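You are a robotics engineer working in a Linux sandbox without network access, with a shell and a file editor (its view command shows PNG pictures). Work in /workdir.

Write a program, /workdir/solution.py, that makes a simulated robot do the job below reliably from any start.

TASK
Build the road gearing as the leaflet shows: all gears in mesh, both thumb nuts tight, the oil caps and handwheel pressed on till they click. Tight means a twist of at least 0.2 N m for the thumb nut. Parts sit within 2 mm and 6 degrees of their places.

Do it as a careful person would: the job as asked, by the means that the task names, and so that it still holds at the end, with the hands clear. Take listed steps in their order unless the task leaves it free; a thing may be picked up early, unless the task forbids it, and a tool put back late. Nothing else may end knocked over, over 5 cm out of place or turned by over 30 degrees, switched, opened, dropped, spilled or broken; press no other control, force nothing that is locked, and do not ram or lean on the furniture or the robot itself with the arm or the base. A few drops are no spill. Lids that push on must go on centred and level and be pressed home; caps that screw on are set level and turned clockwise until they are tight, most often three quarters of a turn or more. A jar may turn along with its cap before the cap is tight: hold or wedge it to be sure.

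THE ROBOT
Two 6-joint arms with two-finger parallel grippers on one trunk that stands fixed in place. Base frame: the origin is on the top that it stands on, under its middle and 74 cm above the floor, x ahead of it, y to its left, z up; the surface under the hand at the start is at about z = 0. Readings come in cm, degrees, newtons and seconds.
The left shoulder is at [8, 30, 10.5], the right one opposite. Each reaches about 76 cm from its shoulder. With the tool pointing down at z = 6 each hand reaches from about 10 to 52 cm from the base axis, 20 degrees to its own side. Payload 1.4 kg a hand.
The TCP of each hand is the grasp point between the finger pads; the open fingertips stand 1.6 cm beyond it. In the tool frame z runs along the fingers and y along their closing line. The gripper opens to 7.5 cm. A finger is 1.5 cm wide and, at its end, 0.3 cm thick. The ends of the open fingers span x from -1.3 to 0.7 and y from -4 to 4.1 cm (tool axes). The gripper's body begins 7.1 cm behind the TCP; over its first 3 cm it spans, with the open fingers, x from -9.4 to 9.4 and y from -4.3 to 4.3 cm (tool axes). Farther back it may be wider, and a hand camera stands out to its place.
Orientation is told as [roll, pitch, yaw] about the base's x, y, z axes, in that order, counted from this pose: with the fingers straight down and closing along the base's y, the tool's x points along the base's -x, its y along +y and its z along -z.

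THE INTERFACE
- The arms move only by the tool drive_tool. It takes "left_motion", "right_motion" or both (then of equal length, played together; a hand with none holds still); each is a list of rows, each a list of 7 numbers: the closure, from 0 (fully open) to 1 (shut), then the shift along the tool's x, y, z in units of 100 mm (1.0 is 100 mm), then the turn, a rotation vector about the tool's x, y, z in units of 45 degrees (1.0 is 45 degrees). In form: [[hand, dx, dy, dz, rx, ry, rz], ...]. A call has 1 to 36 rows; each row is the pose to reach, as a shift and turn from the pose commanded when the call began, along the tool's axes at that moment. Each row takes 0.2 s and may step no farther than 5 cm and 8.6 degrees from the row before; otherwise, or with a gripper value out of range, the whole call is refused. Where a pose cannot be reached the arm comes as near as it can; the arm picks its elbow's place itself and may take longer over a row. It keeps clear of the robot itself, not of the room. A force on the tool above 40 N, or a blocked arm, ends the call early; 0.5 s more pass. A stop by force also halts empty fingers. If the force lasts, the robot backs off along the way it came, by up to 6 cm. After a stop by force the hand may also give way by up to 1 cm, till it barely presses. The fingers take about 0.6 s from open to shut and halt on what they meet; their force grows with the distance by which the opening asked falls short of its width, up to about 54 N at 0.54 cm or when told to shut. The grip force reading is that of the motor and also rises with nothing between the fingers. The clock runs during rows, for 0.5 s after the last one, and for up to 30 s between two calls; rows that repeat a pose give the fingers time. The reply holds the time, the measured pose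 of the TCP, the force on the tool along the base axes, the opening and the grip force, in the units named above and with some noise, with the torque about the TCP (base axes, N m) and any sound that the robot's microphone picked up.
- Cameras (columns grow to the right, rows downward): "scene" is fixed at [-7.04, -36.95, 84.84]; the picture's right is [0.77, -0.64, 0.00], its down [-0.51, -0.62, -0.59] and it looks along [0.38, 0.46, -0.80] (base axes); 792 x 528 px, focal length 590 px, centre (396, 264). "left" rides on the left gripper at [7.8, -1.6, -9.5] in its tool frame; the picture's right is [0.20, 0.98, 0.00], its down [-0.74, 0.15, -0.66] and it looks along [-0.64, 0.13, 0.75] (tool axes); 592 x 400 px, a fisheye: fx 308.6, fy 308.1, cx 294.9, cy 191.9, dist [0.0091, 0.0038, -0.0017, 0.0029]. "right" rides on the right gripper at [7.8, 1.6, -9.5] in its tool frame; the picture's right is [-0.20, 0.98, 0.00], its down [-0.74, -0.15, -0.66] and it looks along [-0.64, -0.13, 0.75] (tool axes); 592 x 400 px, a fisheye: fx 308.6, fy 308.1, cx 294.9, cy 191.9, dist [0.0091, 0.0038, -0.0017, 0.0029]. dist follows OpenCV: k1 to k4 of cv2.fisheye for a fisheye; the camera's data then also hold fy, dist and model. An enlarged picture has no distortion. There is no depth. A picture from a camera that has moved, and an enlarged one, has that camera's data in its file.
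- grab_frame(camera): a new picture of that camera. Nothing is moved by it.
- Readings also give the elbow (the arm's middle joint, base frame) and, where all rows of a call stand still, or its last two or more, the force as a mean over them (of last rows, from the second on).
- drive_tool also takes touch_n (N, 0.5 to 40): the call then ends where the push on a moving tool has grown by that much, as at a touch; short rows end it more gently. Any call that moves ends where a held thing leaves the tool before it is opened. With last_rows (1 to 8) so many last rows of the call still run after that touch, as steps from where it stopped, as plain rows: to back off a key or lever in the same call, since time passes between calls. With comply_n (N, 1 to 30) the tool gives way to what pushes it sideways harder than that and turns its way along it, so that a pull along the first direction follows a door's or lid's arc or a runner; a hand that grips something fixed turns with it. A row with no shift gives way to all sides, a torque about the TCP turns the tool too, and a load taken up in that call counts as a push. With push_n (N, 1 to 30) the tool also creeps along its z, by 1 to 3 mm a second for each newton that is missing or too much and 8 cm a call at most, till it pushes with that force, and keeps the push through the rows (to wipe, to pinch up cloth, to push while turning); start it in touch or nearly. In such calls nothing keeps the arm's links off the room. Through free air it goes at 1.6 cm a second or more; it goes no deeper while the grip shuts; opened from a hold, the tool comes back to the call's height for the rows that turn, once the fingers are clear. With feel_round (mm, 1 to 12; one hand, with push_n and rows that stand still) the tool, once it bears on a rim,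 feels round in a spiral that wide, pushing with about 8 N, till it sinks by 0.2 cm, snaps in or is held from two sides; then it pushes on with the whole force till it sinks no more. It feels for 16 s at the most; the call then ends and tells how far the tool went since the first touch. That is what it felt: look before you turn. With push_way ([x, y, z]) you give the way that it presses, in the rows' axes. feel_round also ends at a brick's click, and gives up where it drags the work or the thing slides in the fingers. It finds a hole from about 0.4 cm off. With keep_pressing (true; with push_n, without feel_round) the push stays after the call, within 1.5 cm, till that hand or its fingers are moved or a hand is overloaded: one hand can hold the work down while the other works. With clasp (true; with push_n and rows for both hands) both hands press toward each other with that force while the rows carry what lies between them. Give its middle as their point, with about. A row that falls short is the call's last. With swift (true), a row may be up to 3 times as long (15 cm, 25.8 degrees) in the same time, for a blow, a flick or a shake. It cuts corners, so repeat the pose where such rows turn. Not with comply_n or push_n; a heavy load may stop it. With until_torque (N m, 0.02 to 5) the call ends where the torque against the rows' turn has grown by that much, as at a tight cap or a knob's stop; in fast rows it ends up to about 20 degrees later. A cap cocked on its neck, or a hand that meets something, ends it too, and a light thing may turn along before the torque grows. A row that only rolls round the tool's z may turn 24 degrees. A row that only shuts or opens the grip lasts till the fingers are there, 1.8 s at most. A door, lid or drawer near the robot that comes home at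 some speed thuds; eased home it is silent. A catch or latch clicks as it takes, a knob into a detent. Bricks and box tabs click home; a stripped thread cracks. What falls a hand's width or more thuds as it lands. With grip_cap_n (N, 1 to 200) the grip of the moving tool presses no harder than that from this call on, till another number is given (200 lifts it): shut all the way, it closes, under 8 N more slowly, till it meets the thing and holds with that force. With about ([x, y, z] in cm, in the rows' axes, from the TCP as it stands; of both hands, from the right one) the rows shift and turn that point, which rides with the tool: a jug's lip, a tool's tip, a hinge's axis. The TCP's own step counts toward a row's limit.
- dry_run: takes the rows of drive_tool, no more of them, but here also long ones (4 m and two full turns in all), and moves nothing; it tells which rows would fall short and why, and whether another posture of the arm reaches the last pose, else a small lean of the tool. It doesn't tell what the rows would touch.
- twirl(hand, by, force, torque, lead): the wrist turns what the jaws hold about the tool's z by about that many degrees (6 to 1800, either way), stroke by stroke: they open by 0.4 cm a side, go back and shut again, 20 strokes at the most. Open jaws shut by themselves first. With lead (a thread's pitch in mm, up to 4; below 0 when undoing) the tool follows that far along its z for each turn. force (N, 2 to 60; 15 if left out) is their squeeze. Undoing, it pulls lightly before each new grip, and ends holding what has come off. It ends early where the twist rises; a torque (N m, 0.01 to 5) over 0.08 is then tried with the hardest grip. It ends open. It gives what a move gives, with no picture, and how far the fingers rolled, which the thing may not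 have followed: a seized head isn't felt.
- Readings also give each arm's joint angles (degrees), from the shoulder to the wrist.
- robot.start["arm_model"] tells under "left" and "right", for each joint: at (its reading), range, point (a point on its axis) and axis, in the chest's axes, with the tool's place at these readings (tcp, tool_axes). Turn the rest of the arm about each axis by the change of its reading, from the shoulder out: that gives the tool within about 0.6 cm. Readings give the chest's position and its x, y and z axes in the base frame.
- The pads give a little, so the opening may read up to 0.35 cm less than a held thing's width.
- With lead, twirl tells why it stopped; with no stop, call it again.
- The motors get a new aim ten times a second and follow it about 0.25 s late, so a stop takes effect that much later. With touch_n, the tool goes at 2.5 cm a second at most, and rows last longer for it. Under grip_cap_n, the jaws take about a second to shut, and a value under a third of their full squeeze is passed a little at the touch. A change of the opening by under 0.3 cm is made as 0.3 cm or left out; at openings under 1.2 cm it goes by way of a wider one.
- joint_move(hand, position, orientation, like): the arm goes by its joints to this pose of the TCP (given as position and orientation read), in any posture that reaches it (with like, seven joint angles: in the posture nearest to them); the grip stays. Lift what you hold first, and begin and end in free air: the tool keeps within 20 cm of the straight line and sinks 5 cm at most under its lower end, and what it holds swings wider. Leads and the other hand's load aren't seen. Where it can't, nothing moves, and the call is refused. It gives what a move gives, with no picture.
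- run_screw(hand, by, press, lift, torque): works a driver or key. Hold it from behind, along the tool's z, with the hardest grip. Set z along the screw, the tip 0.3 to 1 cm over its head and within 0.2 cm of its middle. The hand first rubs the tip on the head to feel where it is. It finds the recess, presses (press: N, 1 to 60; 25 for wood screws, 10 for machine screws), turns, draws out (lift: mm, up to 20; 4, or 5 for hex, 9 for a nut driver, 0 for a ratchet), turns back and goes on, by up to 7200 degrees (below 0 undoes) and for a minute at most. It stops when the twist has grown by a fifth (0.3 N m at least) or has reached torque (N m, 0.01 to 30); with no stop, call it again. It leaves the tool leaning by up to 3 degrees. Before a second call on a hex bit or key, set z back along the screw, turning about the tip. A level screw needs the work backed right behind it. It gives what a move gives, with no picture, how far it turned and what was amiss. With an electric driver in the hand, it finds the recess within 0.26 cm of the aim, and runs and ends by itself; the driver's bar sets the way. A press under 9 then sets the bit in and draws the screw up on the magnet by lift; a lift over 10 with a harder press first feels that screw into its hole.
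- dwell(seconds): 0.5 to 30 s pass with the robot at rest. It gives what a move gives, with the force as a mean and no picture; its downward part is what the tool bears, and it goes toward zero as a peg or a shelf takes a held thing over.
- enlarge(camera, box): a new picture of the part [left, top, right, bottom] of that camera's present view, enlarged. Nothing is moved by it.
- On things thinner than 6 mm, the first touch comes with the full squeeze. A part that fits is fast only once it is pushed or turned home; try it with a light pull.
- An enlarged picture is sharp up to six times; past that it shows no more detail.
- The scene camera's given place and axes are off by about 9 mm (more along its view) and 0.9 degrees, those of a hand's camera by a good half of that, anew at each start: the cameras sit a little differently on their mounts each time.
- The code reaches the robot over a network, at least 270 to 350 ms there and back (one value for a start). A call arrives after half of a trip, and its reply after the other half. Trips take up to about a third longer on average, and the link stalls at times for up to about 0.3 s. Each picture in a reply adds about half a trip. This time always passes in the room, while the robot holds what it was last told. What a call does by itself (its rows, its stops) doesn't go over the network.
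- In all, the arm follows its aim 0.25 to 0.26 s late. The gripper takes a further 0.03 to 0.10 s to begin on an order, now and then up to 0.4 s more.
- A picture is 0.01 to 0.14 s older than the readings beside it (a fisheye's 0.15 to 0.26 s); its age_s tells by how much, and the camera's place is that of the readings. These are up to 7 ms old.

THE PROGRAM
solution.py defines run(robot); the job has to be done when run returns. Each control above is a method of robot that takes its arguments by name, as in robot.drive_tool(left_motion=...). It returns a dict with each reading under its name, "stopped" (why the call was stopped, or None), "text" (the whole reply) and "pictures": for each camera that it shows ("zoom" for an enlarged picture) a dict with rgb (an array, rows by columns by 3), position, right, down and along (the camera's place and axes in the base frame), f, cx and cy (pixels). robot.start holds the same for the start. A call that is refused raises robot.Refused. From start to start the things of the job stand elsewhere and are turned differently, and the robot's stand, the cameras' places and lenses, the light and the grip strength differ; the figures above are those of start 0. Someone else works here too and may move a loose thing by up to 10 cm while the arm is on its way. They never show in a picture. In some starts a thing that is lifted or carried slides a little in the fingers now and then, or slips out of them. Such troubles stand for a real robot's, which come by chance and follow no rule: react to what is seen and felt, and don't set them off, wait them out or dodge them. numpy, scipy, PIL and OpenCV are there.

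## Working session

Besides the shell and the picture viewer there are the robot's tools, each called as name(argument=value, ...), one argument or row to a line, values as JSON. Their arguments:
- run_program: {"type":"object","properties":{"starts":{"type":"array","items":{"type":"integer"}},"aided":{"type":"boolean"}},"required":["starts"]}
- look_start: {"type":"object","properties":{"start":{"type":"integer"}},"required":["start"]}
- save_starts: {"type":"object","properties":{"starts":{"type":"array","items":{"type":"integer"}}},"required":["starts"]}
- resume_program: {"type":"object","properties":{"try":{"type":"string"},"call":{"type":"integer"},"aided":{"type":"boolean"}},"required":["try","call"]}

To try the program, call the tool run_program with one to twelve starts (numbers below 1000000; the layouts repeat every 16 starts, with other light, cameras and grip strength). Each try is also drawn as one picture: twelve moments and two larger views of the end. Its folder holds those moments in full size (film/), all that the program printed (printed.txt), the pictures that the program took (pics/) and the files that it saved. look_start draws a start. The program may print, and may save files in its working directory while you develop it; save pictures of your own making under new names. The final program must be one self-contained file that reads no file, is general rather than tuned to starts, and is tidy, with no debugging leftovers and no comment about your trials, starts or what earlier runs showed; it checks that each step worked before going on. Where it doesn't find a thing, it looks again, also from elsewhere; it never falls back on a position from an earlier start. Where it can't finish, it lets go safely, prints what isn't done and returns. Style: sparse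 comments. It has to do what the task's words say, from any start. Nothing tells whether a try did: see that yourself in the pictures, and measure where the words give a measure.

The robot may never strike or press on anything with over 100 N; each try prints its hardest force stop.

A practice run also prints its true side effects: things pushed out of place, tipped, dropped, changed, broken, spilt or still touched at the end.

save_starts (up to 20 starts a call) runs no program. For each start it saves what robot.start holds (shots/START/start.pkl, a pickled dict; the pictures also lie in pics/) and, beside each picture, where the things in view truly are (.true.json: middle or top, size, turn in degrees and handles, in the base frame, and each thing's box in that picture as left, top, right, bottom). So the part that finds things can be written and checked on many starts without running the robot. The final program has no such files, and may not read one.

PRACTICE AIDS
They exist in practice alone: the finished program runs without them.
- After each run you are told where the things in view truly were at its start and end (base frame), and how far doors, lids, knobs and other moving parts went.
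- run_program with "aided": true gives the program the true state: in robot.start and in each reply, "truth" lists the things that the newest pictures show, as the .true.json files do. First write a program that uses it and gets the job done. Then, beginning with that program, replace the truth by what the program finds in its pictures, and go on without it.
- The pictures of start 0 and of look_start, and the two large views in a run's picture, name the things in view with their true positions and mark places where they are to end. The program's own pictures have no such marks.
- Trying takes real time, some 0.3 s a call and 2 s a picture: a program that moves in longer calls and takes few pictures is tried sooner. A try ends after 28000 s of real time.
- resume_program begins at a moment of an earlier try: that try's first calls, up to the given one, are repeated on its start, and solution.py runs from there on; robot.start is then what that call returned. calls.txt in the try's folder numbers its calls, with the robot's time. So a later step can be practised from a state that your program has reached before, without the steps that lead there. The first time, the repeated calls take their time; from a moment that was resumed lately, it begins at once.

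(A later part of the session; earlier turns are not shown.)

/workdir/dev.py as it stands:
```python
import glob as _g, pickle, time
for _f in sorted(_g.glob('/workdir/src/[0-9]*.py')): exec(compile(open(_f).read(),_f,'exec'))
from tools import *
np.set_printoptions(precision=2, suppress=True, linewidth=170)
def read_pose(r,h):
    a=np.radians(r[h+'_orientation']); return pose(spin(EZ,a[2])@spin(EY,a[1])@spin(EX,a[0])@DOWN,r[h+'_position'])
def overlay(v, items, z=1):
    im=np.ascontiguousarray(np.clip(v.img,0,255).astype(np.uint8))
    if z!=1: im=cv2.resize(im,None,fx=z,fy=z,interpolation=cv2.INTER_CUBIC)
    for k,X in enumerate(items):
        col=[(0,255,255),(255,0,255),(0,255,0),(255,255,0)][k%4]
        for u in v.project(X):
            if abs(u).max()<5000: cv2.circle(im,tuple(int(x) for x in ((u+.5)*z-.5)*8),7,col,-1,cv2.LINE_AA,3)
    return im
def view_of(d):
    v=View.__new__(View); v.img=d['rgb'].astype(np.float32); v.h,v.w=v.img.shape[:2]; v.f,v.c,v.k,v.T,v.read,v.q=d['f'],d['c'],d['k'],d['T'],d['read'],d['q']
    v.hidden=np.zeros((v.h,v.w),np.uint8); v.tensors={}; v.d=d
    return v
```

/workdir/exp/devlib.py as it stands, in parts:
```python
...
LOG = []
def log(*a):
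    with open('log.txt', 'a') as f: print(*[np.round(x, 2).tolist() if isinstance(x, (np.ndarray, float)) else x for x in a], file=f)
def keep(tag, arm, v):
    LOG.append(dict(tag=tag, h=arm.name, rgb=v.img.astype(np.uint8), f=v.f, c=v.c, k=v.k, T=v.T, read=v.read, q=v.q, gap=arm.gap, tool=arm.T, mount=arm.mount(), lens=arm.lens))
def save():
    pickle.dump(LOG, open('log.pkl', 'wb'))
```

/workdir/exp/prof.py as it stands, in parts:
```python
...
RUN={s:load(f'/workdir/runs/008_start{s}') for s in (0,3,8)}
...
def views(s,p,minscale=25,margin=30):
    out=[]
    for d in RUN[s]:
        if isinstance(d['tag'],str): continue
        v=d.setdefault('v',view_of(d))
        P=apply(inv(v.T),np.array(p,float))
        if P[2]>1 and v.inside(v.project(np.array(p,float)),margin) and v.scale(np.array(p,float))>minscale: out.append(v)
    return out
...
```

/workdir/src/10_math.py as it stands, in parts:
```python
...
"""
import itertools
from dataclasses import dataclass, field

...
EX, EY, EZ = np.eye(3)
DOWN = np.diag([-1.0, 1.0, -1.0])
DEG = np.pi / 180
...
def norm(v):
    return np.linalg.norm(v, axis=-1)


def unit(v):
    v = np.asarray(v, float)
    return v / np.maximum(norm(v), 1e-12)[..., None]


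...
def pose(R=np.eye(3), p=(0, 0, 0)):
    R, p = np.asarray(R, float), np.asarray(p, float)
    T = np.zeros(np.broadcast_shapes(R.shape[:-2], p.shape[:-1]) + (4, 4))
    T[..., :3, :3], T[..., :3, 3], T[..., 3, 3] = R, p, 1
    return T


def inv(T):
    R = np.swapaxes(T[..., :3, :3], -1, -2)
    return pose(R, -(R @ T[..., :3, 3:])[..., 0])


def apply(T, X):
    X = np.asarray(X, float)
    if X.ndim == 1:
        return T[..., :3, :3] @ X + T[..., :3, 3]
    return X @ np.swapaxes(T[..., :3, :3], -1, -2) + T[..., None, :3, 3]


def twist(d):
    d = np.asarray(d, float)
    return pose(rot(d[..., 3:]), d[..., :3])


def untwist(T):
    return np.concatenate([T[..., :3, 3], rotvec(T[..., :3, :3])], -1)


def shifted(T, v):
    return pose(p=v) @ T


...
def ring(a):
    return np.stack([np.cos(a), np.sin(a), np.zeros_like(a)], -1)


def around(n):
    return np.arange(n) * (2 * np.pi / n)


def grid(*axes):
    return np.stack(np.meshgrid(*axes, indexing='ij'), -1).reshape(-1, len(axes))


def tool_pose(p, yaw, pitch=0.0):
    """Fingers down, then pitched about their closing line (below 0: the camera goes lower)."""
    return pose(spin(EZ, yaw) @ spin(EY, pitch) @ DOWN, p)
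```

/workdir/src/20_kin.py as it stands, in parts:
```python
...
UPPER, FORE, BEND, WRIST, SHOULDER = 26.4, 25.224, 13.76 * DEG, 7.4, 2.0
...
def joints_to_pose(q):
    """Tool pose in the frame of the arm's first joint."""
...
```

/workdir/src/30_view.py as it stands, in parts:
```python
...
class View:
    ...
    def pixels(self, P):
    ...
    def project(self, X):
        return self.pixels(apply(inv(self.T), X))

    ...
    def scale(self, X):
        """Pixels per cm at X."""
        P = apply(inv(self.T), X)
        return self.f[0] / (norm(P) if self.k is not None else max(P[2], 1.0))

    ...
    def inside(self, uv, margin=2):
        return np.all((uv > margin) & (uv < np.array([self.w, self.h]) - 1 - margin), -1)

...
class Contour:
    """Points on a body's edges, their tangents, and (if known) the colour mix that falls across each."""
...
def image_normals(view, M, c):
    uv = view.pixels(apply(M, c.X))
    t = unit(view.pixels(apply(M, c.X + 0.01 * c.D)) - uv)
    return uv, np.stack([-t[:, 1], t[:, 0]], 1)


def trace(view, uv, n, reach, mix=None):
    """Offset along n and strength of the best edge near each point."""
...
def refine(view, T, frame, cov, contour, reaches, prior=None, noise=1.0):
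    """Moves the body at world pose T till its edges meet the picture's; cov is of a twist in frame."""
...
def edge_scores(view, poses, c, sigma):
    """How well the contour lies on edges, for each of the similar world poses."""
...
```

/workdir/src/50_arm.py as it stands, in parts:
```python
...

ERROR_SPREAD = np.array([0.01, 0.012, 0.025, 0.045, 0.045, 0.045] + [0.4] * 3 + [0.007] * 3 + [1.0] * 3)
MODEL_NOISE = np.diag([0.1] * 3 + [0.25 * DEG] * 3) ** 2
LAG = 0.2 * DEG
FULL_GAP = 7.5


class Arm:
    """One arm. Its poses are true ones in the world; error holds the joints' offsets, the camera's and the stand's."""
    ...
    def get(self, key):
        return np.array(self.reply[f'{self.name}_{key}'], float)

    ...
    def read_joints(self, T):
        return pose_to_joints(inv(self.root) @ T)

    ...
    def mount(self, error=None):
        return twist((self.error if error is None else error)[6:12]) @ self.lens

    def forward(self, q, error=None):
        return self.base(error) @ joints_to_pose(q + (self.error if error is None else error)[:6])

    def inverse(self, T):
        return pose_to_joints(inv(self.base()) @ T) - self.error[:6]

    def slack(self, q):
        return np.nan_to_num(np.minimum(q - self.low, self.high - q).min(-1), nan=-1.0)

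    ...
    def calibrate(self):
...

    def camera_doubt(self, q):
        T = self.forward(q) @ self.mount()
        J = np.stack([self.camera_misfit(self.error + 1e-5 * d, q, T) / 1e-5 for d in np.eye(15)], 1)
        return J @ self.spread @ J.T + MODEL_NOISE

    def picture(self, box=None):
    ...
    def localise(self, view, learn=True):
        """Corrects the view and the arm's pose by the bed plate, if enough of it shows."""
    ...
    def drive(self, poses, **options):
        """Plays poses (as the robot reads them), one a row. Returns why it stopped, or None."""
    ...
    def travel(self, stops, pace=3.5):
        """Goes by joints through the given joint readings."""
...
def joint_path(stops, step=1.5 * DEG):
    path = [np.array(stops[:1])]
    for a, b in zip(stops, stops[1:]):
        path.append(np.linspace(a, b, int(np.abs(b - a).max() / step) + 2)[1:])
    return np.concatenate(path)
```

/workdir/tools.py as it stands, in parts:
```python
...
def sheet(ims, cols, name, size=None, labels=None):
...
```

View /workdir/v/a.png

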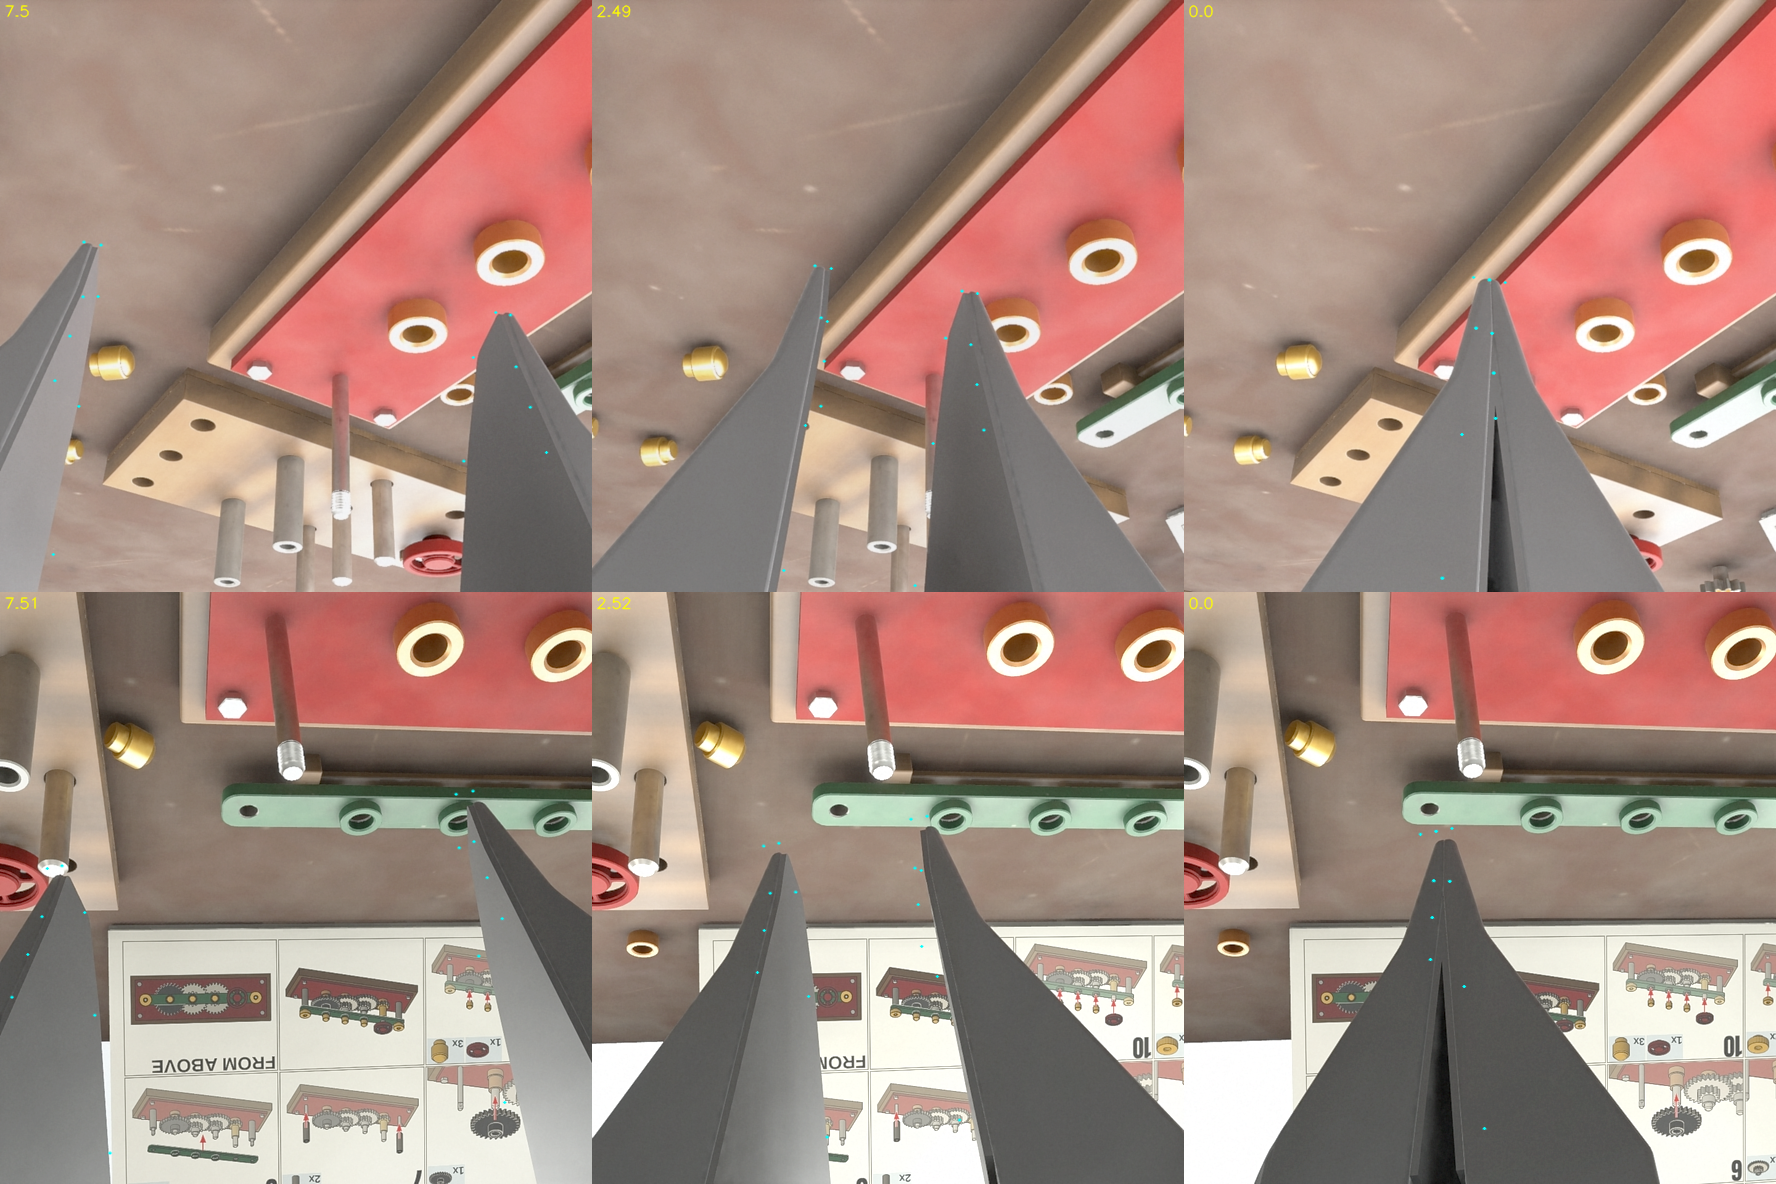

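```bash
cd /workdir && cat > exp/ffit.py <<'E'
from prof import *
from scipy.optimize import least_squares
def shape(p,gap):
    t0,t1,z1,t2,xb0,xb1=p; X=[];D=[]
    for s in(-1,1):
        def seg(a,b,n):
            a,b=np.array(a,float),np.array(b,float)
            a[1]=s*(a[1]+gap/2); b[1]=s*(b[1]+gap/2)
            X.append(a+(b-a)*np.linspace(.08,.92,n)[:,None]); D.append(np.tile(unit(b-a),(n,1)))
        seg([.6,t0,1.5],[.6,t1,z1],10); seg([.6,t1,z1],[.6,t2,-3.5],24); seg([.55,0.0,1.6],[.55,.12,1.6],3)
    return Contour(np.concatenate(X),np.concatenate(D))
sets=[]
for s in (0,3,8):
    for h in('left','right'):
        ds=[d for d in RUN[s] if d['tag']=='fingerz' and d['h']==h]; vs=[]
        for d in ds:
            v=view_of(d); v.img=255*(v.img/255)**.7; vs.append(v)
        sets.append((vs,ds[0]['mount'],ds[0]['lens']))
p=np.array([.17,.42,0.05,1.75,0,0]); m=np.zeros((6,6))
for reach in (20,12,6,3,2):
    obs=[]
    for k,(vs,M,lens) in enumerate(sets):
        for v in vs:
            c=shape(p,v.d['gap']); C=inv(twist(m[k])@M); uv,n=image_normals(v,C,c)
            off,st=trace(v,uv,n,reach); obs.append((k,v,uv+off[:,None]*n,n,v.inside(uv,8)*(st>1.5)))
    def res(x):
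        p,m=x[:6],x[6:].reshape(6,6); r=[]
        for k,v,f,n,w in obs:
            r.append(((v.pixels(apply(inv(twist(m[k])@sets[k][1]),shape(p,v.d['gap']).X))-f)*n).sum(1)*w)
        return np.concatenate(r+[(m/([.5]*3+[.006]*3)).ravel(),p[4:]])
    r=least_squares(res,np.r_[p,m.ravel()],loss='cauchy',f_scale=max(reach/5,.6),max_nfev=15); p,m=r.x[:6],r.x[6:].reshape(6,6)
    print(reach,np.round(p,3).tolist(),np.median(abs(r.fun)))
print(m/[1,1,1,DEG,DEG,DEG]); print('tcp shift',np.array([apply(inv(twist(a)),[0,0,1]) for a in m])-[0,0,1])
for k,(vs,M,lens) in enumerate(sets): print(untwist(twist(m[k])@M@inv(lens))/[1,1,1,DEG,DEG,DEG])
ims=[]
for k in (0,5,3):
    for v in sets[k][0][::4]:
        v.T=twist(m[k])@sets[k][1]; ims.append(overlay(v,[shape(p,v.d['gap']).X])[150:])
sheet(ims[::2]+ims[1::2],3,'a')
E
./py exp/ffit.py
```

```text
20 [0.189, 0.591, -0.506, 1.668, 0.0, -0.0] 1.9152279251476454
12 [0.245, 0.76, -1.313, 1.682, -0.0, 0.0] 0.8244232244155141
6 [0.27, 0.764, -1.236, 1.719, -0.0, 0.0] 0.40076582397791244
3 [0.286, 0.771, -1.183, 1.75, -0.0, -0.0] 0.1986593327052467
2 [0.29, 0.772, -1.178, 1.75, 0.0, -0.0] 0.18126356775223773
[[-0.1   0.02  0.09  0.05  0.14  0.49]
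 [ 0.01 -0.01  0.41  0.16 -0.32 -0.14]
 [-0.05 -0.01 -0.25 -0.09  0.12 -0.1 ]
 [ 0.04  0.03  0.2  -0.14 -0.12 -0.06]
 [ 0.05 -0.05  0.24 -0.28 -0.33  0.54]
 [ 0.07 -0.15  0.18 -0.04 -0.05 -0.51]]
tcp shift [[ 0.1  -0.02 -0.09]
 [-0.01  0.01 -0.41]
 [ 0.05  0.01  0.25]
 [-0.04 -0.03 -0.2 ]
 [-0.05  0.05 -0.24]
 [-0.07  0.15 -0.18]]
[ 0.3  -0.44 -0.27  0.13 -0.05  0.58]
[-0.5  -0.2   0.67  0.86 -0.02 -0.13]
[ 0.78 -0.17 -1.05  0.01 -0.03 -0.05]
[ 0.38 -0.28 -0.34  0.38  0.07 -0.15]
[-0.83 -0.18  0.37 -0.05 -0.46  0.65]
[ 0.09  0.16 -0.54 -0.35 -0.44 -0.48]
```

View /workdir/v/a.png

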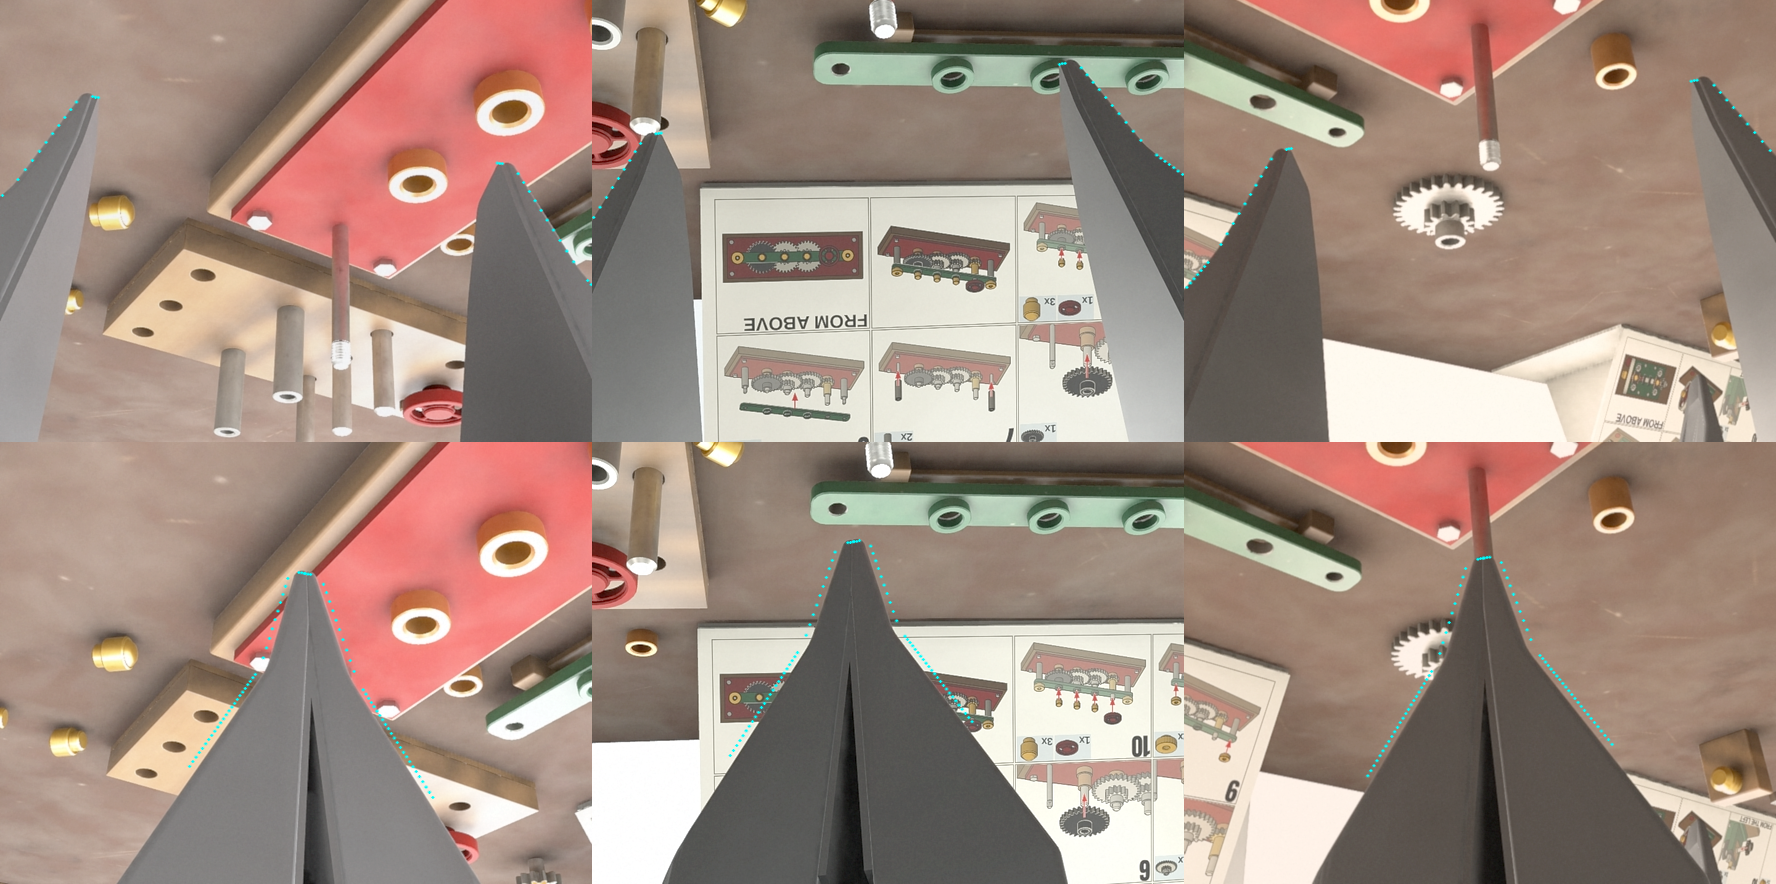

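```bash
cd /workdir
cat > src/25_solid.py <<'E'
# ---------------------------------------------------------------- solids

def slab(middle, half, corner=0.0):
    """An upright box with rounded corners, as a row of a Solid."""
    return pose(p=middle), np.array([*half, corner], float)


def drum(radius, low, high, x=0.0, y=0.0):
    return slab([x, y, (low + high) / 2], [radius, radius, (high - low) / 2], radius)


class Solid:
    """A union of slabs."""

    def __init__(self, slabs):
        self.slabs = list(slabs)
        self.T = np.array([s[0] for s in self.slabs]).reshape(-1, 4, 4)
        self.size = np.array([s[1] for s in self.slabs]).reshape(-1, 4)

    def __add__(self, other):
        return Solid(self.slabs + other.slabs)

    def at(self, T):
        return Solid(zip(T @ self.T, self.size))

    def corners(self):
        for T, (x, y, z, r) in zip(self.T, self.size):
            n = ring(around(12) + 0.26)
            rim = np.sign(n) * [x - r, y - r, 0] + 1.03 * r * n
            yield apply(T, np.concatenate([rim - z * EZ, rim + z * EZ]))

    def distance(self, X, far=6.0):
        """Signed distance of the points X, up to far."""
        P = np.asarray(X, np.float32).reshape(-1, 3).T.copy()
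        out = np.full(P.shape[1], far, np.float32)
        reach = (np.abs(self.T[:, :3, :3]) @ self.size[:, :3, None])[..., 0] + far
        low, high = self.T[:, :3, 3] - reach, self.T[:, :3, 3] + reach
        for k in np.flatnonzero((low < P.max(1)).all(1) & (high > P.min(1)).all(1)):
            near = np.flatnonzero((P[2] < high[k, 2]) & (P[1] > low[k, 1]) & (P[1] < high[k, 1])
                                  & (P[0] > low[k, 0]) & (P[0] < high[k, 0]))
            T, (x, y, z, r) = self.T[k].astype(np.float32), self.size[k].astype(np.float32)
            a, b, c = np.abs(T[:3, :3].T @ (P[:, near] - T[:3, 3:]))
            out[near] = np.minimum(out[near], corner_distance(corner_distance(a - x + r, b - y + r) - r, c - z))
        return out.reshape(np.shape(X)[:-1])


def corner_distance(a, b):
    return np.sqrt(np.maximum(a, 0) ** 2 + np.maximum(b, 0) ** 2) + np.minimum(np.maximum(a, b), 0)


# ---------------------------------------------------------------- the hand, in the tool frame

FULL_GAP, TIP, FRONT = 7.5, 1.6, 0.63


def finger_back(z):
    return np.interp(z, [-5.4, -4.8, -3.7, -2, 0, TIP], [-9.6, -7.5, -5.6, -3.7, -1.9, -0.55])


def finger_thickness(z):
    return np.interp(z, [-4.8, -3.5, -1.18, 1.5], [2.25, 1.75, 0.772, 0.29])


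def in_fingers(X, gap, margin):
    x, y, z = X[..., 0], np.abs(X[..., 1]) - gap / 2, X[..., 2]
    return ((z < TIP + margin) & (x < FRONT + margin) & (x > finger_back(z) - margin)
            & ((y > -margin) | (z < -6.3)) & (y < finger_thickness(z) + margin))


def hand_hulls(gap):
    """Convex pieces that cover what the hand's camera sees of the hand."""
    for side in (-1, 1):
        for levels in ((TIP, -1.2), (-1.2, -3.7), (-3.7, -5.4, -6.6)):
            yield np.array([[x, side * (gap / 2 + t), z] for z in levels
                            for x in (FRONT, finger_back(z)) for t in (0, finger_thickness(z))])
    yield grid([-9.6, 1.0], np.linspace(-6.5, 6.5, 5), [-6.3, -9.0])


def hand_balls(gap):
    """Rows of x, y, z and radius that fill the fingers, the gripper's body and the camera."""
    balls = []
    for z in (1.45, 1.0, 0.5, 0.0, -0.6, -1.3, -2.1, -3.0, -4.0, -5.0, -6.0):
        r = finger_thickness(z) / 2
        a, b = finger_back(z + 0.7 * r) + r, FRONT - r
        xs = np.linspace(a, b, int((b - a) / max(0.45, 1.4 * r)) + 2)
        balls.append(grid(xs, [-gap / 2 - r, gap / 2 + r], [z], [r]))
    balls.append(grid(np.linspace(-8.4, -0.6, 5), np.linspace(-3.2, 3.2, 4), [-7.9], [1.4]))
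    balls.append(grid([-4.4], [0], [-11.5, -14, -17], [3.6]))
    balls.append(grid([1, 3, 5], [0], [-11.5], [1.6]))
    balls.append(grid([8.3], [-1.3, 1.3], [-10.2], [2.0]))
    return np.concatenate(balls)


E
python3 - <<'E'
import re
p='/workdir/src/20_kin.py'; s=open(p).read()
s=s.rstrip()+'''


def limb_points(q):
    """Points along the upper arm, the forearm and the wrist."""
    q0, q1, q2, q3 = np.moveaxis(np.asarray(q, float), -1, 0)[:4]
    out, points = ring(q0), []
    p = SHOULDER * out
    for angle, length, marks in ((q1, UPPER, (0.6, 0.8, 1)), (q1 + q2 - BEND, FORE, (0.2, 0.4, 0.6, 0.8, 1)),
                                 (q1 + q2 + q3, WRIST, (0.5, 1))):
        link = length * (np.sin(angle)[..., None] * out + np.cos(angle)[..., None] * EZ)
        points += [p + m * link for m in marks]
        p = p + link
    return np.stack(points, -2)


'''
open(p,'w').write(s)
p='/workdir/src/30_view.py'; s=open(p).read()
s=s.rstrip()+'''


def scatter(n):
    """Evenly spread points in the cube from -1 to 1 of six dimensions, the middle one at the centre."""
    k = np.arange(n)[:, None] - n // 2
    return (0.5 + k * np.sqrt([2, 3, 5, 7, 11, 13])) % 1 * 2 - 1


def search(view, T, frame, c, span, count=500, rounds=2, keep=3):
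    """The pose and score where the contour fits best, within twists of up to span in frame."""
    F, size = inv(frame) @ T, view.scale(frame[:3, 3])
    lever = np.sqrt((norm(apply(F, c.X)) ** 2).mean())
    seeds, span = np.zeros((1, 6)), np.asarray(span, float)
    for _ in range(rounds):
        widths = np.sort(span * [1, 1, 1, lever, lever, lever])[::-1] * 2 * size
        step = max((widths[:n].prod() / (count / len(seeds))) ** (1 / n) for n in (1, 2, 3))
        d = (seeds[:, None] + scatter(count // len(seeds)) * span).reshape(-1, 6)
        scores = edge_scores(view, frame @ twist(d) @ F, c, max(0.55 * step, 1.0))
        span = np.minimum(span, 1.1 * step / size / np.array([1, 1, 1, lever, lever, lever]))
        seeds, best = [], scores.max()
        for _ in range(keep):
            seeds.append(d[scores.argmax()])
            scores = np.where((np.abs(d - seeds[-1]) <= span + 1e-9).all(1), -9, scores)
        seeds = np.array(seeds)
    return frame @ twist(seeds[0]) @ F, best


'''
open(p,'w').write(s)
p='/workdir/src/50_arm.py'; s=open(p).read()
s=s.replace("FULL_GAP = 7.5\n","").replace("[0.4] * 3 + [0.007] * 3","[0.55] * 3 + [0.007] * 3")
s=s.replace('''    def camera_doubt(self, q):''','''    def sight_fingers(self, views):
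        """Learns the camera's place from the open fingers, which stand still while the ground changes."""
        view = copy.copy(views[0])
        view.img, view.T = np.mean([v.img for v in views], 0), self.lens
        view.hidden, view.tensors = np.zeros_like(view.hidden), {}
        z = np.concatenate([np.linspace(1.35, -1.0, 16), np.linspace(-1.35, -3.5, 20)])
        edge = [np.stack([0.6 + 0 * z, FULL_GAP / 2 + finger_thickness(z + dz), z + dz], 1) for dz in (0, 0.01)]
        X = np.concatenate([edge[0], grid([0.55], FULL_GAP / 2 + np.array([0.02, 0.08, 0.14]), [TIP])])
        D = np.concatenate([unit(edge[1] - edge[0]), np.tile(-EY, (3, 1))])
        c = Contour(np.concatenate([X, X * [1, -1, 1]]), np.concatenate([D, D * [-1, 1, -1]]))
        T, _ = search(view, np.eye(4), np.eye(4), c, [1.6, 1.6, 1.6, 0, 0, 0], 4000, 3)
        fit = refine(view, T, np.eye(4), np.diag(2 * ERROR_SPREAD[6:12]) ** 2, lambda _: c, [3, 2, 1.5], np.eye(4), 0.5)
        if fit.support > 0.7:
            self.mount_seen = untwist(inv(fit.T)), np.linalg.cholesky(np.linalg.inv(fit.cov)).T
        return fit

    def camera_doubt(self, q):''')
open(p,'w').write(s)
p='/workdir/src/10_math.py'; s=open(p).read()
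s=s.replace("import itertools\n","import copy\nimport itertools\n"); open(p,'w').write(s)
E
cat > exp/a10.py <<'E'
from prof import *
ref=np.array([[0.3,-0.44,-0.27,0.13,-0.05,0.58],[-0.5,-0.2,0.67,0.86,-0.02,-0.13],[0.78,-0.17,-1.05,0.01,-0.03,-0.05],[0.38,-0.28,-0.34,0.38,0.07,-0.15],[-0.83,-0.18,0.37,-0.05,-0.46,0.65],[0.09,0.16,-0.54,-0.35,-0.44,-0.48]])*[1,1,1,DEG,DEG,DEG]
k=0
for s in (0,3,8):
    for h in('left','right'):
        ds=[d for d in RUN[s] if d['tag']=='full' and d['h']==h]
        for sl in (slice(0,3),slice(0,6),slice(6,12)):
            A=Arm.__new__(Arm); A.lens=ds[0]['lens']; t=time.time()
            f=A.sight_fingers([view_of(d) for d in ds[sl]])
            print(s,h,round(f.support,2),apply(f.T,[0,0,1])-apply(inv(twist(ref[k])),[0,0,1]),np.sqrt(np.diag(f.cov))[:3],round(time.time()-t,2))
        k+=1
E
./py exp/a10.py
```

```text
0 left 0.97 [-0.01 -0.    0.04] [0.02 0.01 0.04] 0.21
0 left 0.99 [-0.01 -0.    0.03] [0.02 0.01 0.05] 0.17
0 left 0.9 [ 0.01  0.01 -0.  ] [0.02 0.01 0.05] 0.17
0 right 1.0 [-0.01 -0.02  0.1 ] [0.02 0.02 0.05] 0.22
0 right 0.97 [-0.01 -0.02  0.09] [0.02 0.02 0.05] 0.25
0 right 1.0 [ 0.01 -0.01 -0.02] [0.02 0.01 0.04] 0.21
3 left 1.0 [-0.02 -0.02  0.04] [0.02 0.01 0.04] 0.13
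3 left 1.0 [-0.02 -0.02  0.03] [0.02 0.01 0.04] 0.17
3 left 0.88 [-0.01 -0.01  0.02] [0.02 0.02 0.06] 0.2
3 right 0.96 [ 0.01 -0.03  0.05] [0.02 0.02 0.04] 0.2
3 right 0.99 [ 0.01 -0.01  0.02] [0.02 0.01 0.04] 0.19
3 right 1.0 [-0.01  0.    0.08] [0.02 0.01 0.05] 0.2
8 left 0.95 [ 0.05 -0.02 -0.14] [0.02 0.01 0.04] 0.16
8 left 0.91 [ 0.01  0.01 -0.1 ] [0.02 0.02 0.05] 0.2
8 left 0.94 [0.01 0.04 0.01] [0.02 0.02 0.06] 0.16
8 right 0.94 [-0.01 -0.01  0.  ] [0.02 0.01 0.05] 0.19
8 right 1.0 [-0.   -0.01  0.04] [0.02 0.01 0.05] 0.19
8 right 0.97 [ 0.01 -0.01  0.01] [0.02 0.01 0.04] 0.19
```

```bash
cd /workdir && cat > exp/e5.py <<'E'
def run(robot):
    L, R = Arm(robot, 'left'), Arm(robot, 'right')
    y0 = max(t['centre'][1] for t in robot.start['truth'] if t['name'] == 'pillar') + 21.95
    rng = np.random.default_rng(2)
    pts = np.array([[0, 0, 1.6], [0, 4, 1.6], [0, -4, 1.6], [9.5, 0, -9.5], [-9, 4, -7], [-9, -4, -7]])
    def safe(A, q):
        P = apply(A.forward(joint_path([A.q, q])), pts)
        return A.slack(q) > 3 * DEG and P[..., 2].min() > 11.5 and P[..., 0].max() < 23
    def rec(tag, A, **k):
        LOG.append(dict(tag=tag, h=A.name, cmd=A.read_joints(A.command), q=A.q, T=A.T, F=A.get('contact_force'), M=A.get('moment'), reply={a: b for a, b in A.reply.items() if a != 'pictures'}, err=A.error, wall=time.time(), **k))
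    def park(A):
        s = 1 if A is L else -1
        A.travel([A.inverse(tool_pose([0.5, s * 42 - y0, 16], s * 30 * DEG, -10 * DEG))])
    for A in (L, R):
        A.station = pose(p=[-25.5, -y0, 0])
        A.travel([A.inverse(tool_pose([6.5, (30 if A is L else -30) - y0, 14], 0, -5 * DEG))]); park(A)
    A = L if y0 > 2 else R
    views = []
    while len(views) < 6:
        T = tool_pose([rng.uniform(-13, 8), rng.uniform(-22, 22), rng.uniform(13.5, 20)], rng.uniform(-np.pi, np.pi), rng.uniform(-35, 35) * DEG)
        q = A.inverse(T)
        if A.slack(q) < 3 * DEG or not safe(A, q): continue
        v = A.first; v.T = T @ A.mount()
        uv = v.project(grid([-4, 4], [-14, 0, 14], [2.3]))
        if not (v.inside(uv, 15) & (uv[:, 1] < 230)).sum() >= 5: continue
        A.travel([q]); v = A.picture(); A.localise(v); views.append(v)
    log(A.sight_fingers(views).support); A.calibrate()
    s = 1 if A is L else -1
    for pitch, yaw in ((-10, -s * 10), (-35, -s * 30)):
        A.opening = 0.0
        G = tool_pose([-3.0, s * 5.5, 5.5], yaw * DEG, pitch * DEG)
        A.travel([A.inverse(shifted(G, [0, 0, 9]))]); A.travel([A.inverse(shifted(G, [0, 0, 2]))])
        def read_of(T): return A.root @ joints_to_pose(A.inverse(T @ inv(A.fix)))
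        def absolute(T):
            Rm = T[:3, :3] @ DOWN; e = Rotation.from_matrix(Rm).as_euler('xyz', degrees=True)
            A.reply = robot.joint_move(hand=A.name, position=[float(x) for x in T[:3, 3]], orientation=[float(x) for x in e]); A.command = T
        rec('before', A); absolute(read_of(shifted(G, [0, 0, 2]))); rec('joint_move', A)
        q0 = A.read_joints(A.command); d = np.zeros(6)
        for k in range(36 if pitch == -10 else 0):
            if k % 6 < 4: d = 0.6 * d + rng.normal(size=6) * 0.45 * DEG
            A.drive([A.root @ joints_to_pose(q0 + d)] * (2 if k % 12 < 6 else 5)); rec('small', A)
        A.drive([read_of(shifted(G, [0, 0, 1]))] * 2, ); v = A.picture(); A.localise(v); keep('pic', A, v)
        for dz in (0, -.5, -1, -1.5, -2, -2.5, -3, -3.5, -3.5, -2.5, -1.5, -.5, 0.5):
            st = A.drive([read_of(shifted(G, [0, 0, dz]))] * 3); rec('press', A, dz=dz)
            if dz in (-1, -3): v = A.picture(); A.localise(v, False); rec('seen', A)
            if st: break
        absolute(read_of(shifted(G, [0, 0, 2]))); rec('joint_move', A)
        for tn in (4, 10):
            A.drive([read_of(shifted(G, [0, 0, 2 - 0.25 * k])) for k in range(1, 25)], touch_n=tn); rec(f'touch{tn}', A)
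            A.drive([A.command] * 2); rec('hold', A)
            if tn == 10:
                A.drive([A.command] * 8, push_n=15); rec('push', A)
                A.drive([A.command] * 2); rec('hold', A)
            A.drive([shifted(A.command, [0, 0, k]) for k in (1, 2, 3, 3)]); rec('up', A)
            absolute(read_of(shifted(G, [0, 0, 2]))); rec('joint_move', A)
        A.travel([A.inverse(shifted(G, [0, 0, 9]))])
    save()
E
./mk exp/e5.py
```

```text
(no output)
```

run_program(
  starts=[0,4,2,9],
  aided=true,
)

```text
start 0: the program ran to its end; ended at 195 s after 117 calls; force stops 0; side effects: none; picture: runs/009_start0/film.png
truly, at the start (base frame, cm): stub axle middle [34.5, -11.8, 3.7], turned -90.0 degrees; stub axle middle [34.5, -16.0, 3.7], turned -90.0 degrees; stub axle middle [34.5, -20.2, 3.7], turned -90.0 degrees; pinion shaft middle [55.7, -19.8, 4.1], turned 64.0 degrees; short spacer middle [32.8, -2.9, 0.5], turned 36.0 degrees; tall spacer middle [40.0, 39.3, 1.0], turned -167.0 degrees; double gear middle [22.1, 37.8, 1.6], turned 169.0 degrees; double gear middle [33.8, 31.3, 1.6], turned -95.0 degrees; final drive gear middle [44.0, 24.8, 1.1], turned -85.0 degrees; bearing bridge middle [36.5, 9.4, 1.9], turned -90.0 degrees; pillar middle [28.5, -12.5, 4.6], turned -90.0 degrees; pillar middle [28.5, -19.5, 4.6], turned -90.0 degrees; thumb nut middle [45.6, 12.7, 0.7], turned 88.0 degrees; thumb nut middle [42.0, 2.5, 0.7], turned -104.0 degrees; oil cap middle [16.7, -10.7, 0.9], turned -137.0 degrees; oil cap middle [12.7, -21.2, 0.9], turned 28.0 degrees
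truly, at the end (base frame, cm): stub axle middle [34.5, -11.8, 3.7], turned -90.0 degrees; stub axle middle [34.5, -16.0, 3.7], turned -90.0 degrees; stub axle middle [34.5, -20.2, 3.7], turned -90.0 degrees; pinion shaft middle [55.7, -19.8, 4.1], turned 64.0 degrees; short spacer middle [32.8, -2.9, 0.5], turned 36.0 degrees; tall spacer middle [40.0, 39.3, 1.0], turned -167.0 degrees; double gear middle [22.1, 37.8, 1.6], turned 169.0 degrees; double gear middle [33.8, 31.3, 1.6], turned -95.0 degrees; final drive gear middle [44.0, 24.8, 1.1], turned -85.0 degrees; bearing bridge middle [36.5, 9.4, 1.9], turned -90.0 degrees; pillar middle [28.5, -12.5, 4.6], turned -90.0 degrees; pillar middle [28.5, -19.5, 4.6], turned -90.0 degrees; thumb nut middle [45.6, 12.7, 0.7], turned 88.0 degrees; thumb nut middle [42.0, 2.5, 0.7], turned -104.0 degrees; oil cap middle [16.7, -10.7, 0.9], turned -137.0 degrees; oil cap middle [12.7, -21.2, 0.9], turned 28.0 degrees

start 4: the program ran to its end; ended at 190 s after 117 calls; force stops 0; side effects: none; picture: runs/009_start4/film.png
truly, at the start (base frame, cm): stub axle middle [34.5, -21.8, 3.7], turned -90.0 degrees; stub axle middle [34.5, -26.0, 3.7], turned -90.0 degrees; stub axle middle [34.5, -30.2, 3.7], turned -90.0 degrees; pinion shaft middle [48.5, -37.0, 4.1], turned 177.0 degrees; short spacer middle [42.1, 11.5, 0.5], turned 158.0 degrees; tall spacer middle [23.6, -18.5, 1.0], turned -4.0 degrees; double gear middle [11.8, 16.5, 1.6], turned 51.0 degrees; double gear middle [33.7, 22.7, 1.6], turned 109.0 degrees; final drive gear middle [44.4, 19.5, 1.1], turned -100.0 degrees; bearing bridge middle [36.5, -0.6, 1.9], turned -90.0 degrees; pillar middle [28.5, -22.5, 4.6],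 turned -90.0 degrees; pillar middle [28.5, -29.5, 4.6], turned -90.0 degrees; thumb nut middle [13.2, -1.5, 0.7], turned -68.0 degrees; thumb nut middle [15.1, -22.1, 0.7], turned -16.0 degrees; oil cap middle [34.0, -17.1, 0.9], turned 3.0 degrees; oil cap middle [13.3, -29.6, 0.9], turned -10.0 degrees
truly, at the end (base frame, cm): stub axle middle [34.5, -21.8, 3.7], turned -90.0 degrees; stub axle middle [34.5, -26.0, 3.7], turned -90.0 degrees; stub axle middle [34.5, -30.2, 3.7], turned -90.0 degrees; pinion shaft middle [48.5, -37.0, 4.1], turned 177.0 degrees; short spacer middle [42.1, 11.5, 0.5], turned 158.0 degrees; tall spacer middle [23.6, -18.5, 1.0], turned -4.0 degrees; double gear middle [11.8, 16.5, 1.6], turned 51.0 degrees; double gear middle [33.7, 22.7, 1.6], turned 109.0 degrees; final drive gear middle [44.4, 19.5, 1.1], turned -100.0 degrees; bearing bridge middle [36.5, -0.6, 1.9], turned -90.0 degrees; pillar middle [28.5, -22.5, 4.6], turned -90.0 degrees; pillar middle [28.5, -29.5, 4.6], turned -90.0 degrees; thumb nut middle [13.2, -1.5, 0.7], turned -68.0 degrees; thumb nut middle [15.1, -22.1, 0.7], turned -16.0 degrees; oil cap middle [34.0, -17.1, 0.9], turned 3.0 degrees; oil cap middle [13.3, -29.6, 0.9], turned -10.0 degrees

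start 2: the program ran to its end; ended at 200 s after 117 calls; force stops 0; side effects: none; picture: runs/009_start2/film.png
truly, at the start (base frame, cm): stub axle middle [34.5, -11.8, 3.7], turned -90.0 degrees; stub axle middle [34.5, -16.0, 3.7], turned -90.0 degrees; stub axle middle [34.5, -20.2, 3.7], turned -90.0 degrees; pinion shaft middle [24.5, -27.8, 4.1], turned -153.0 degrees; short spacer middle [43.7, 9.4, 0.5], turned -33.0 degrees; tall spacer middle [44.9, 21.2, 1.0], turned 1.0 degrees; double gear middle [20.4, 38.0, 1.6], turned 101.0 degrees; double gear middle [30.7, 48.0, 1.6], turned 86.0 degrees; final drive gear middle [33.0, 32.1, 1.1], turned -102.0 degrees; bearing bridge middle [36.5, 9.4, 1.9], turned -90.0 degrees; pillar middle [28.5, -12.5, 4.6], turned -90.0 degrees; pillar middle [28.5, -19.5, 4.6], turned -90.0 degrees; thumb nut middle [13.1, 7.4, 0.7], turned -59.0 degrees; thumb nut middle [4.4, 8.0, 0.7], turned 102.0 degrees; oil cap middle [34.4, -28.8, 0.9], turned 65.0 degrees; oil cap middle [49.6, -14.2, 0.9], turned 4.0 degrees
truly, at the end (base frame, cm): stub axle middle [34.5, -11.8, 3.7], turned -90.0 degrees; stub axle middle [34.5, -16.0, 3.7], turned -90.0 degrees; stub axle middle [34.5, -20.2, 3.7], turned -90.0 degrees; pinion shaft middle [24.5, -27.8, 4.1], turned -153.0 degrees; short spacer middle [43.7, 9.4, 0.5], turned -33.0 degrees; tall spacer middle [44.9, 21.2, 1.0], turned 1.0 degrees; double gear middle [30.7, 48.0, 1.6], turned 86.0 degrees; final drive gear middle [33.0, 32.1, 1.1], turned -102.0 degrees; bearing bridge middle [36.5, 9.4, 1.9], turned -90.0 degrees; pillar middle [28.5, -12.5, 4.6], turned -90.0 degrees; pillar middle [28.5, -19.5, 4.6], turned -90.0 degrees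; thumb nut middle [13.1, 7.4, 0.7], turned -59.0 degrees; thumb nut middle [4.4, 8.0, 0.7], turned 102.0 degrees; oil cap middle [34.4, -28.8, 0.9], turned 65.0 degrees; oil cap middle [49.6, -14.2, 0.9], turned 4.0 degrees; oil cap middle [16.7, -23.0, 0.9], turned -40.0 degrees

start 9: the program ran to its end; ended at 189 s after 117 calls; force stops 0; side effects: none; picture: runs/009_start9/film.png
truly, at the start (base frame, cm): stub axle middle [34.5, -21.8, 3.7], turned -90.0 degrees; stub axle middle [34.5, -26.0, 3.7], turned -90.0 degrees; stub axle middle [34.5, -30.2, 3.7], turned -90.0 degrees; pinion shaft middle [29.8, -42.8, 4.1], turned 137.0 degrees; short spacer middle [45.6, 24.8, 0.5], turned -69.0 degrees; tall spacer middle [45.9, 1.4, 1.0], turned -157.0 degrees; double gear middle [14.3, 20.7, 1.6], turned 107.0 degrees; double gear middle [23.4, 35.3, 1.6], turned -6.0 degrees; final drive gear middle [37.6, 21.6, 1.1], turned -118.0 degrees; bearing bridge middle [36.5, -0.6, 1.9], turned -90.0 degrees; pillar middle [28.5, -22.5, 4.6], turned -90.0 degrees; pillar middle [28.5, -29.5, 4.6], turned -90.0 degrees; thumb nut middle [44.8, -4.1, 0.7], turned -60.0 degrees; thumb nut middle [14.3, -4.1, 0.7], turned -71.0 degrees; oil cap middle [41.2, -10.7, 0.9], turned -170.0 degrees; oil cap middle [18.7, -12.5, 0.9], turned -4.0 degrees
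truly, at the end (base frame, cm): stub axle middle [34.5, -21.8, 3.7], turned -90.0 degrees; stub axle middle [34.5, -26.0, 3.7], turned -90.0 degrees; stub axle middle [34.5, -30.2, 3.7], turned -90.0 degrees; pinion shaft middle [29.8, -42.8, 4.1], turned 137.0 degrees; short spacer middle [45.6, 24.8, 0.5], turned -69.0 degrees; tall spacer middle [45.9, 1.4, 1.0], turned -157.0 degrees; double gear middle [14.3, 20.7, 1.6], turned 107.0 degrees; double gear middle [23.4, 35.3, 1.6], turned -6.0 degrees; final drive gear middle [37.6, 21.6, 1.1], turned -118.0 degrees; bearing bridge middle [36.5, -0.6, 1.9], turned -90.0 degrees; pillar middle [28.5, -22.5, 4.6], turned -90.0 degrees; pillar middle [28.5, -29.5, 4.6], turned -90.0 degrees; thumb nut middle [44.8, -4.1, 0.7], turned -60.0 degrees; thumb nut middle [14.3, -4.1, 0.7], turned -71.0 degrees; oil cap middle [41.2, -10.7, 0.9], turned -170.0 degrees; oil cap middle [18.7, -12.5, 0.9], turned -4.0 degrees
```

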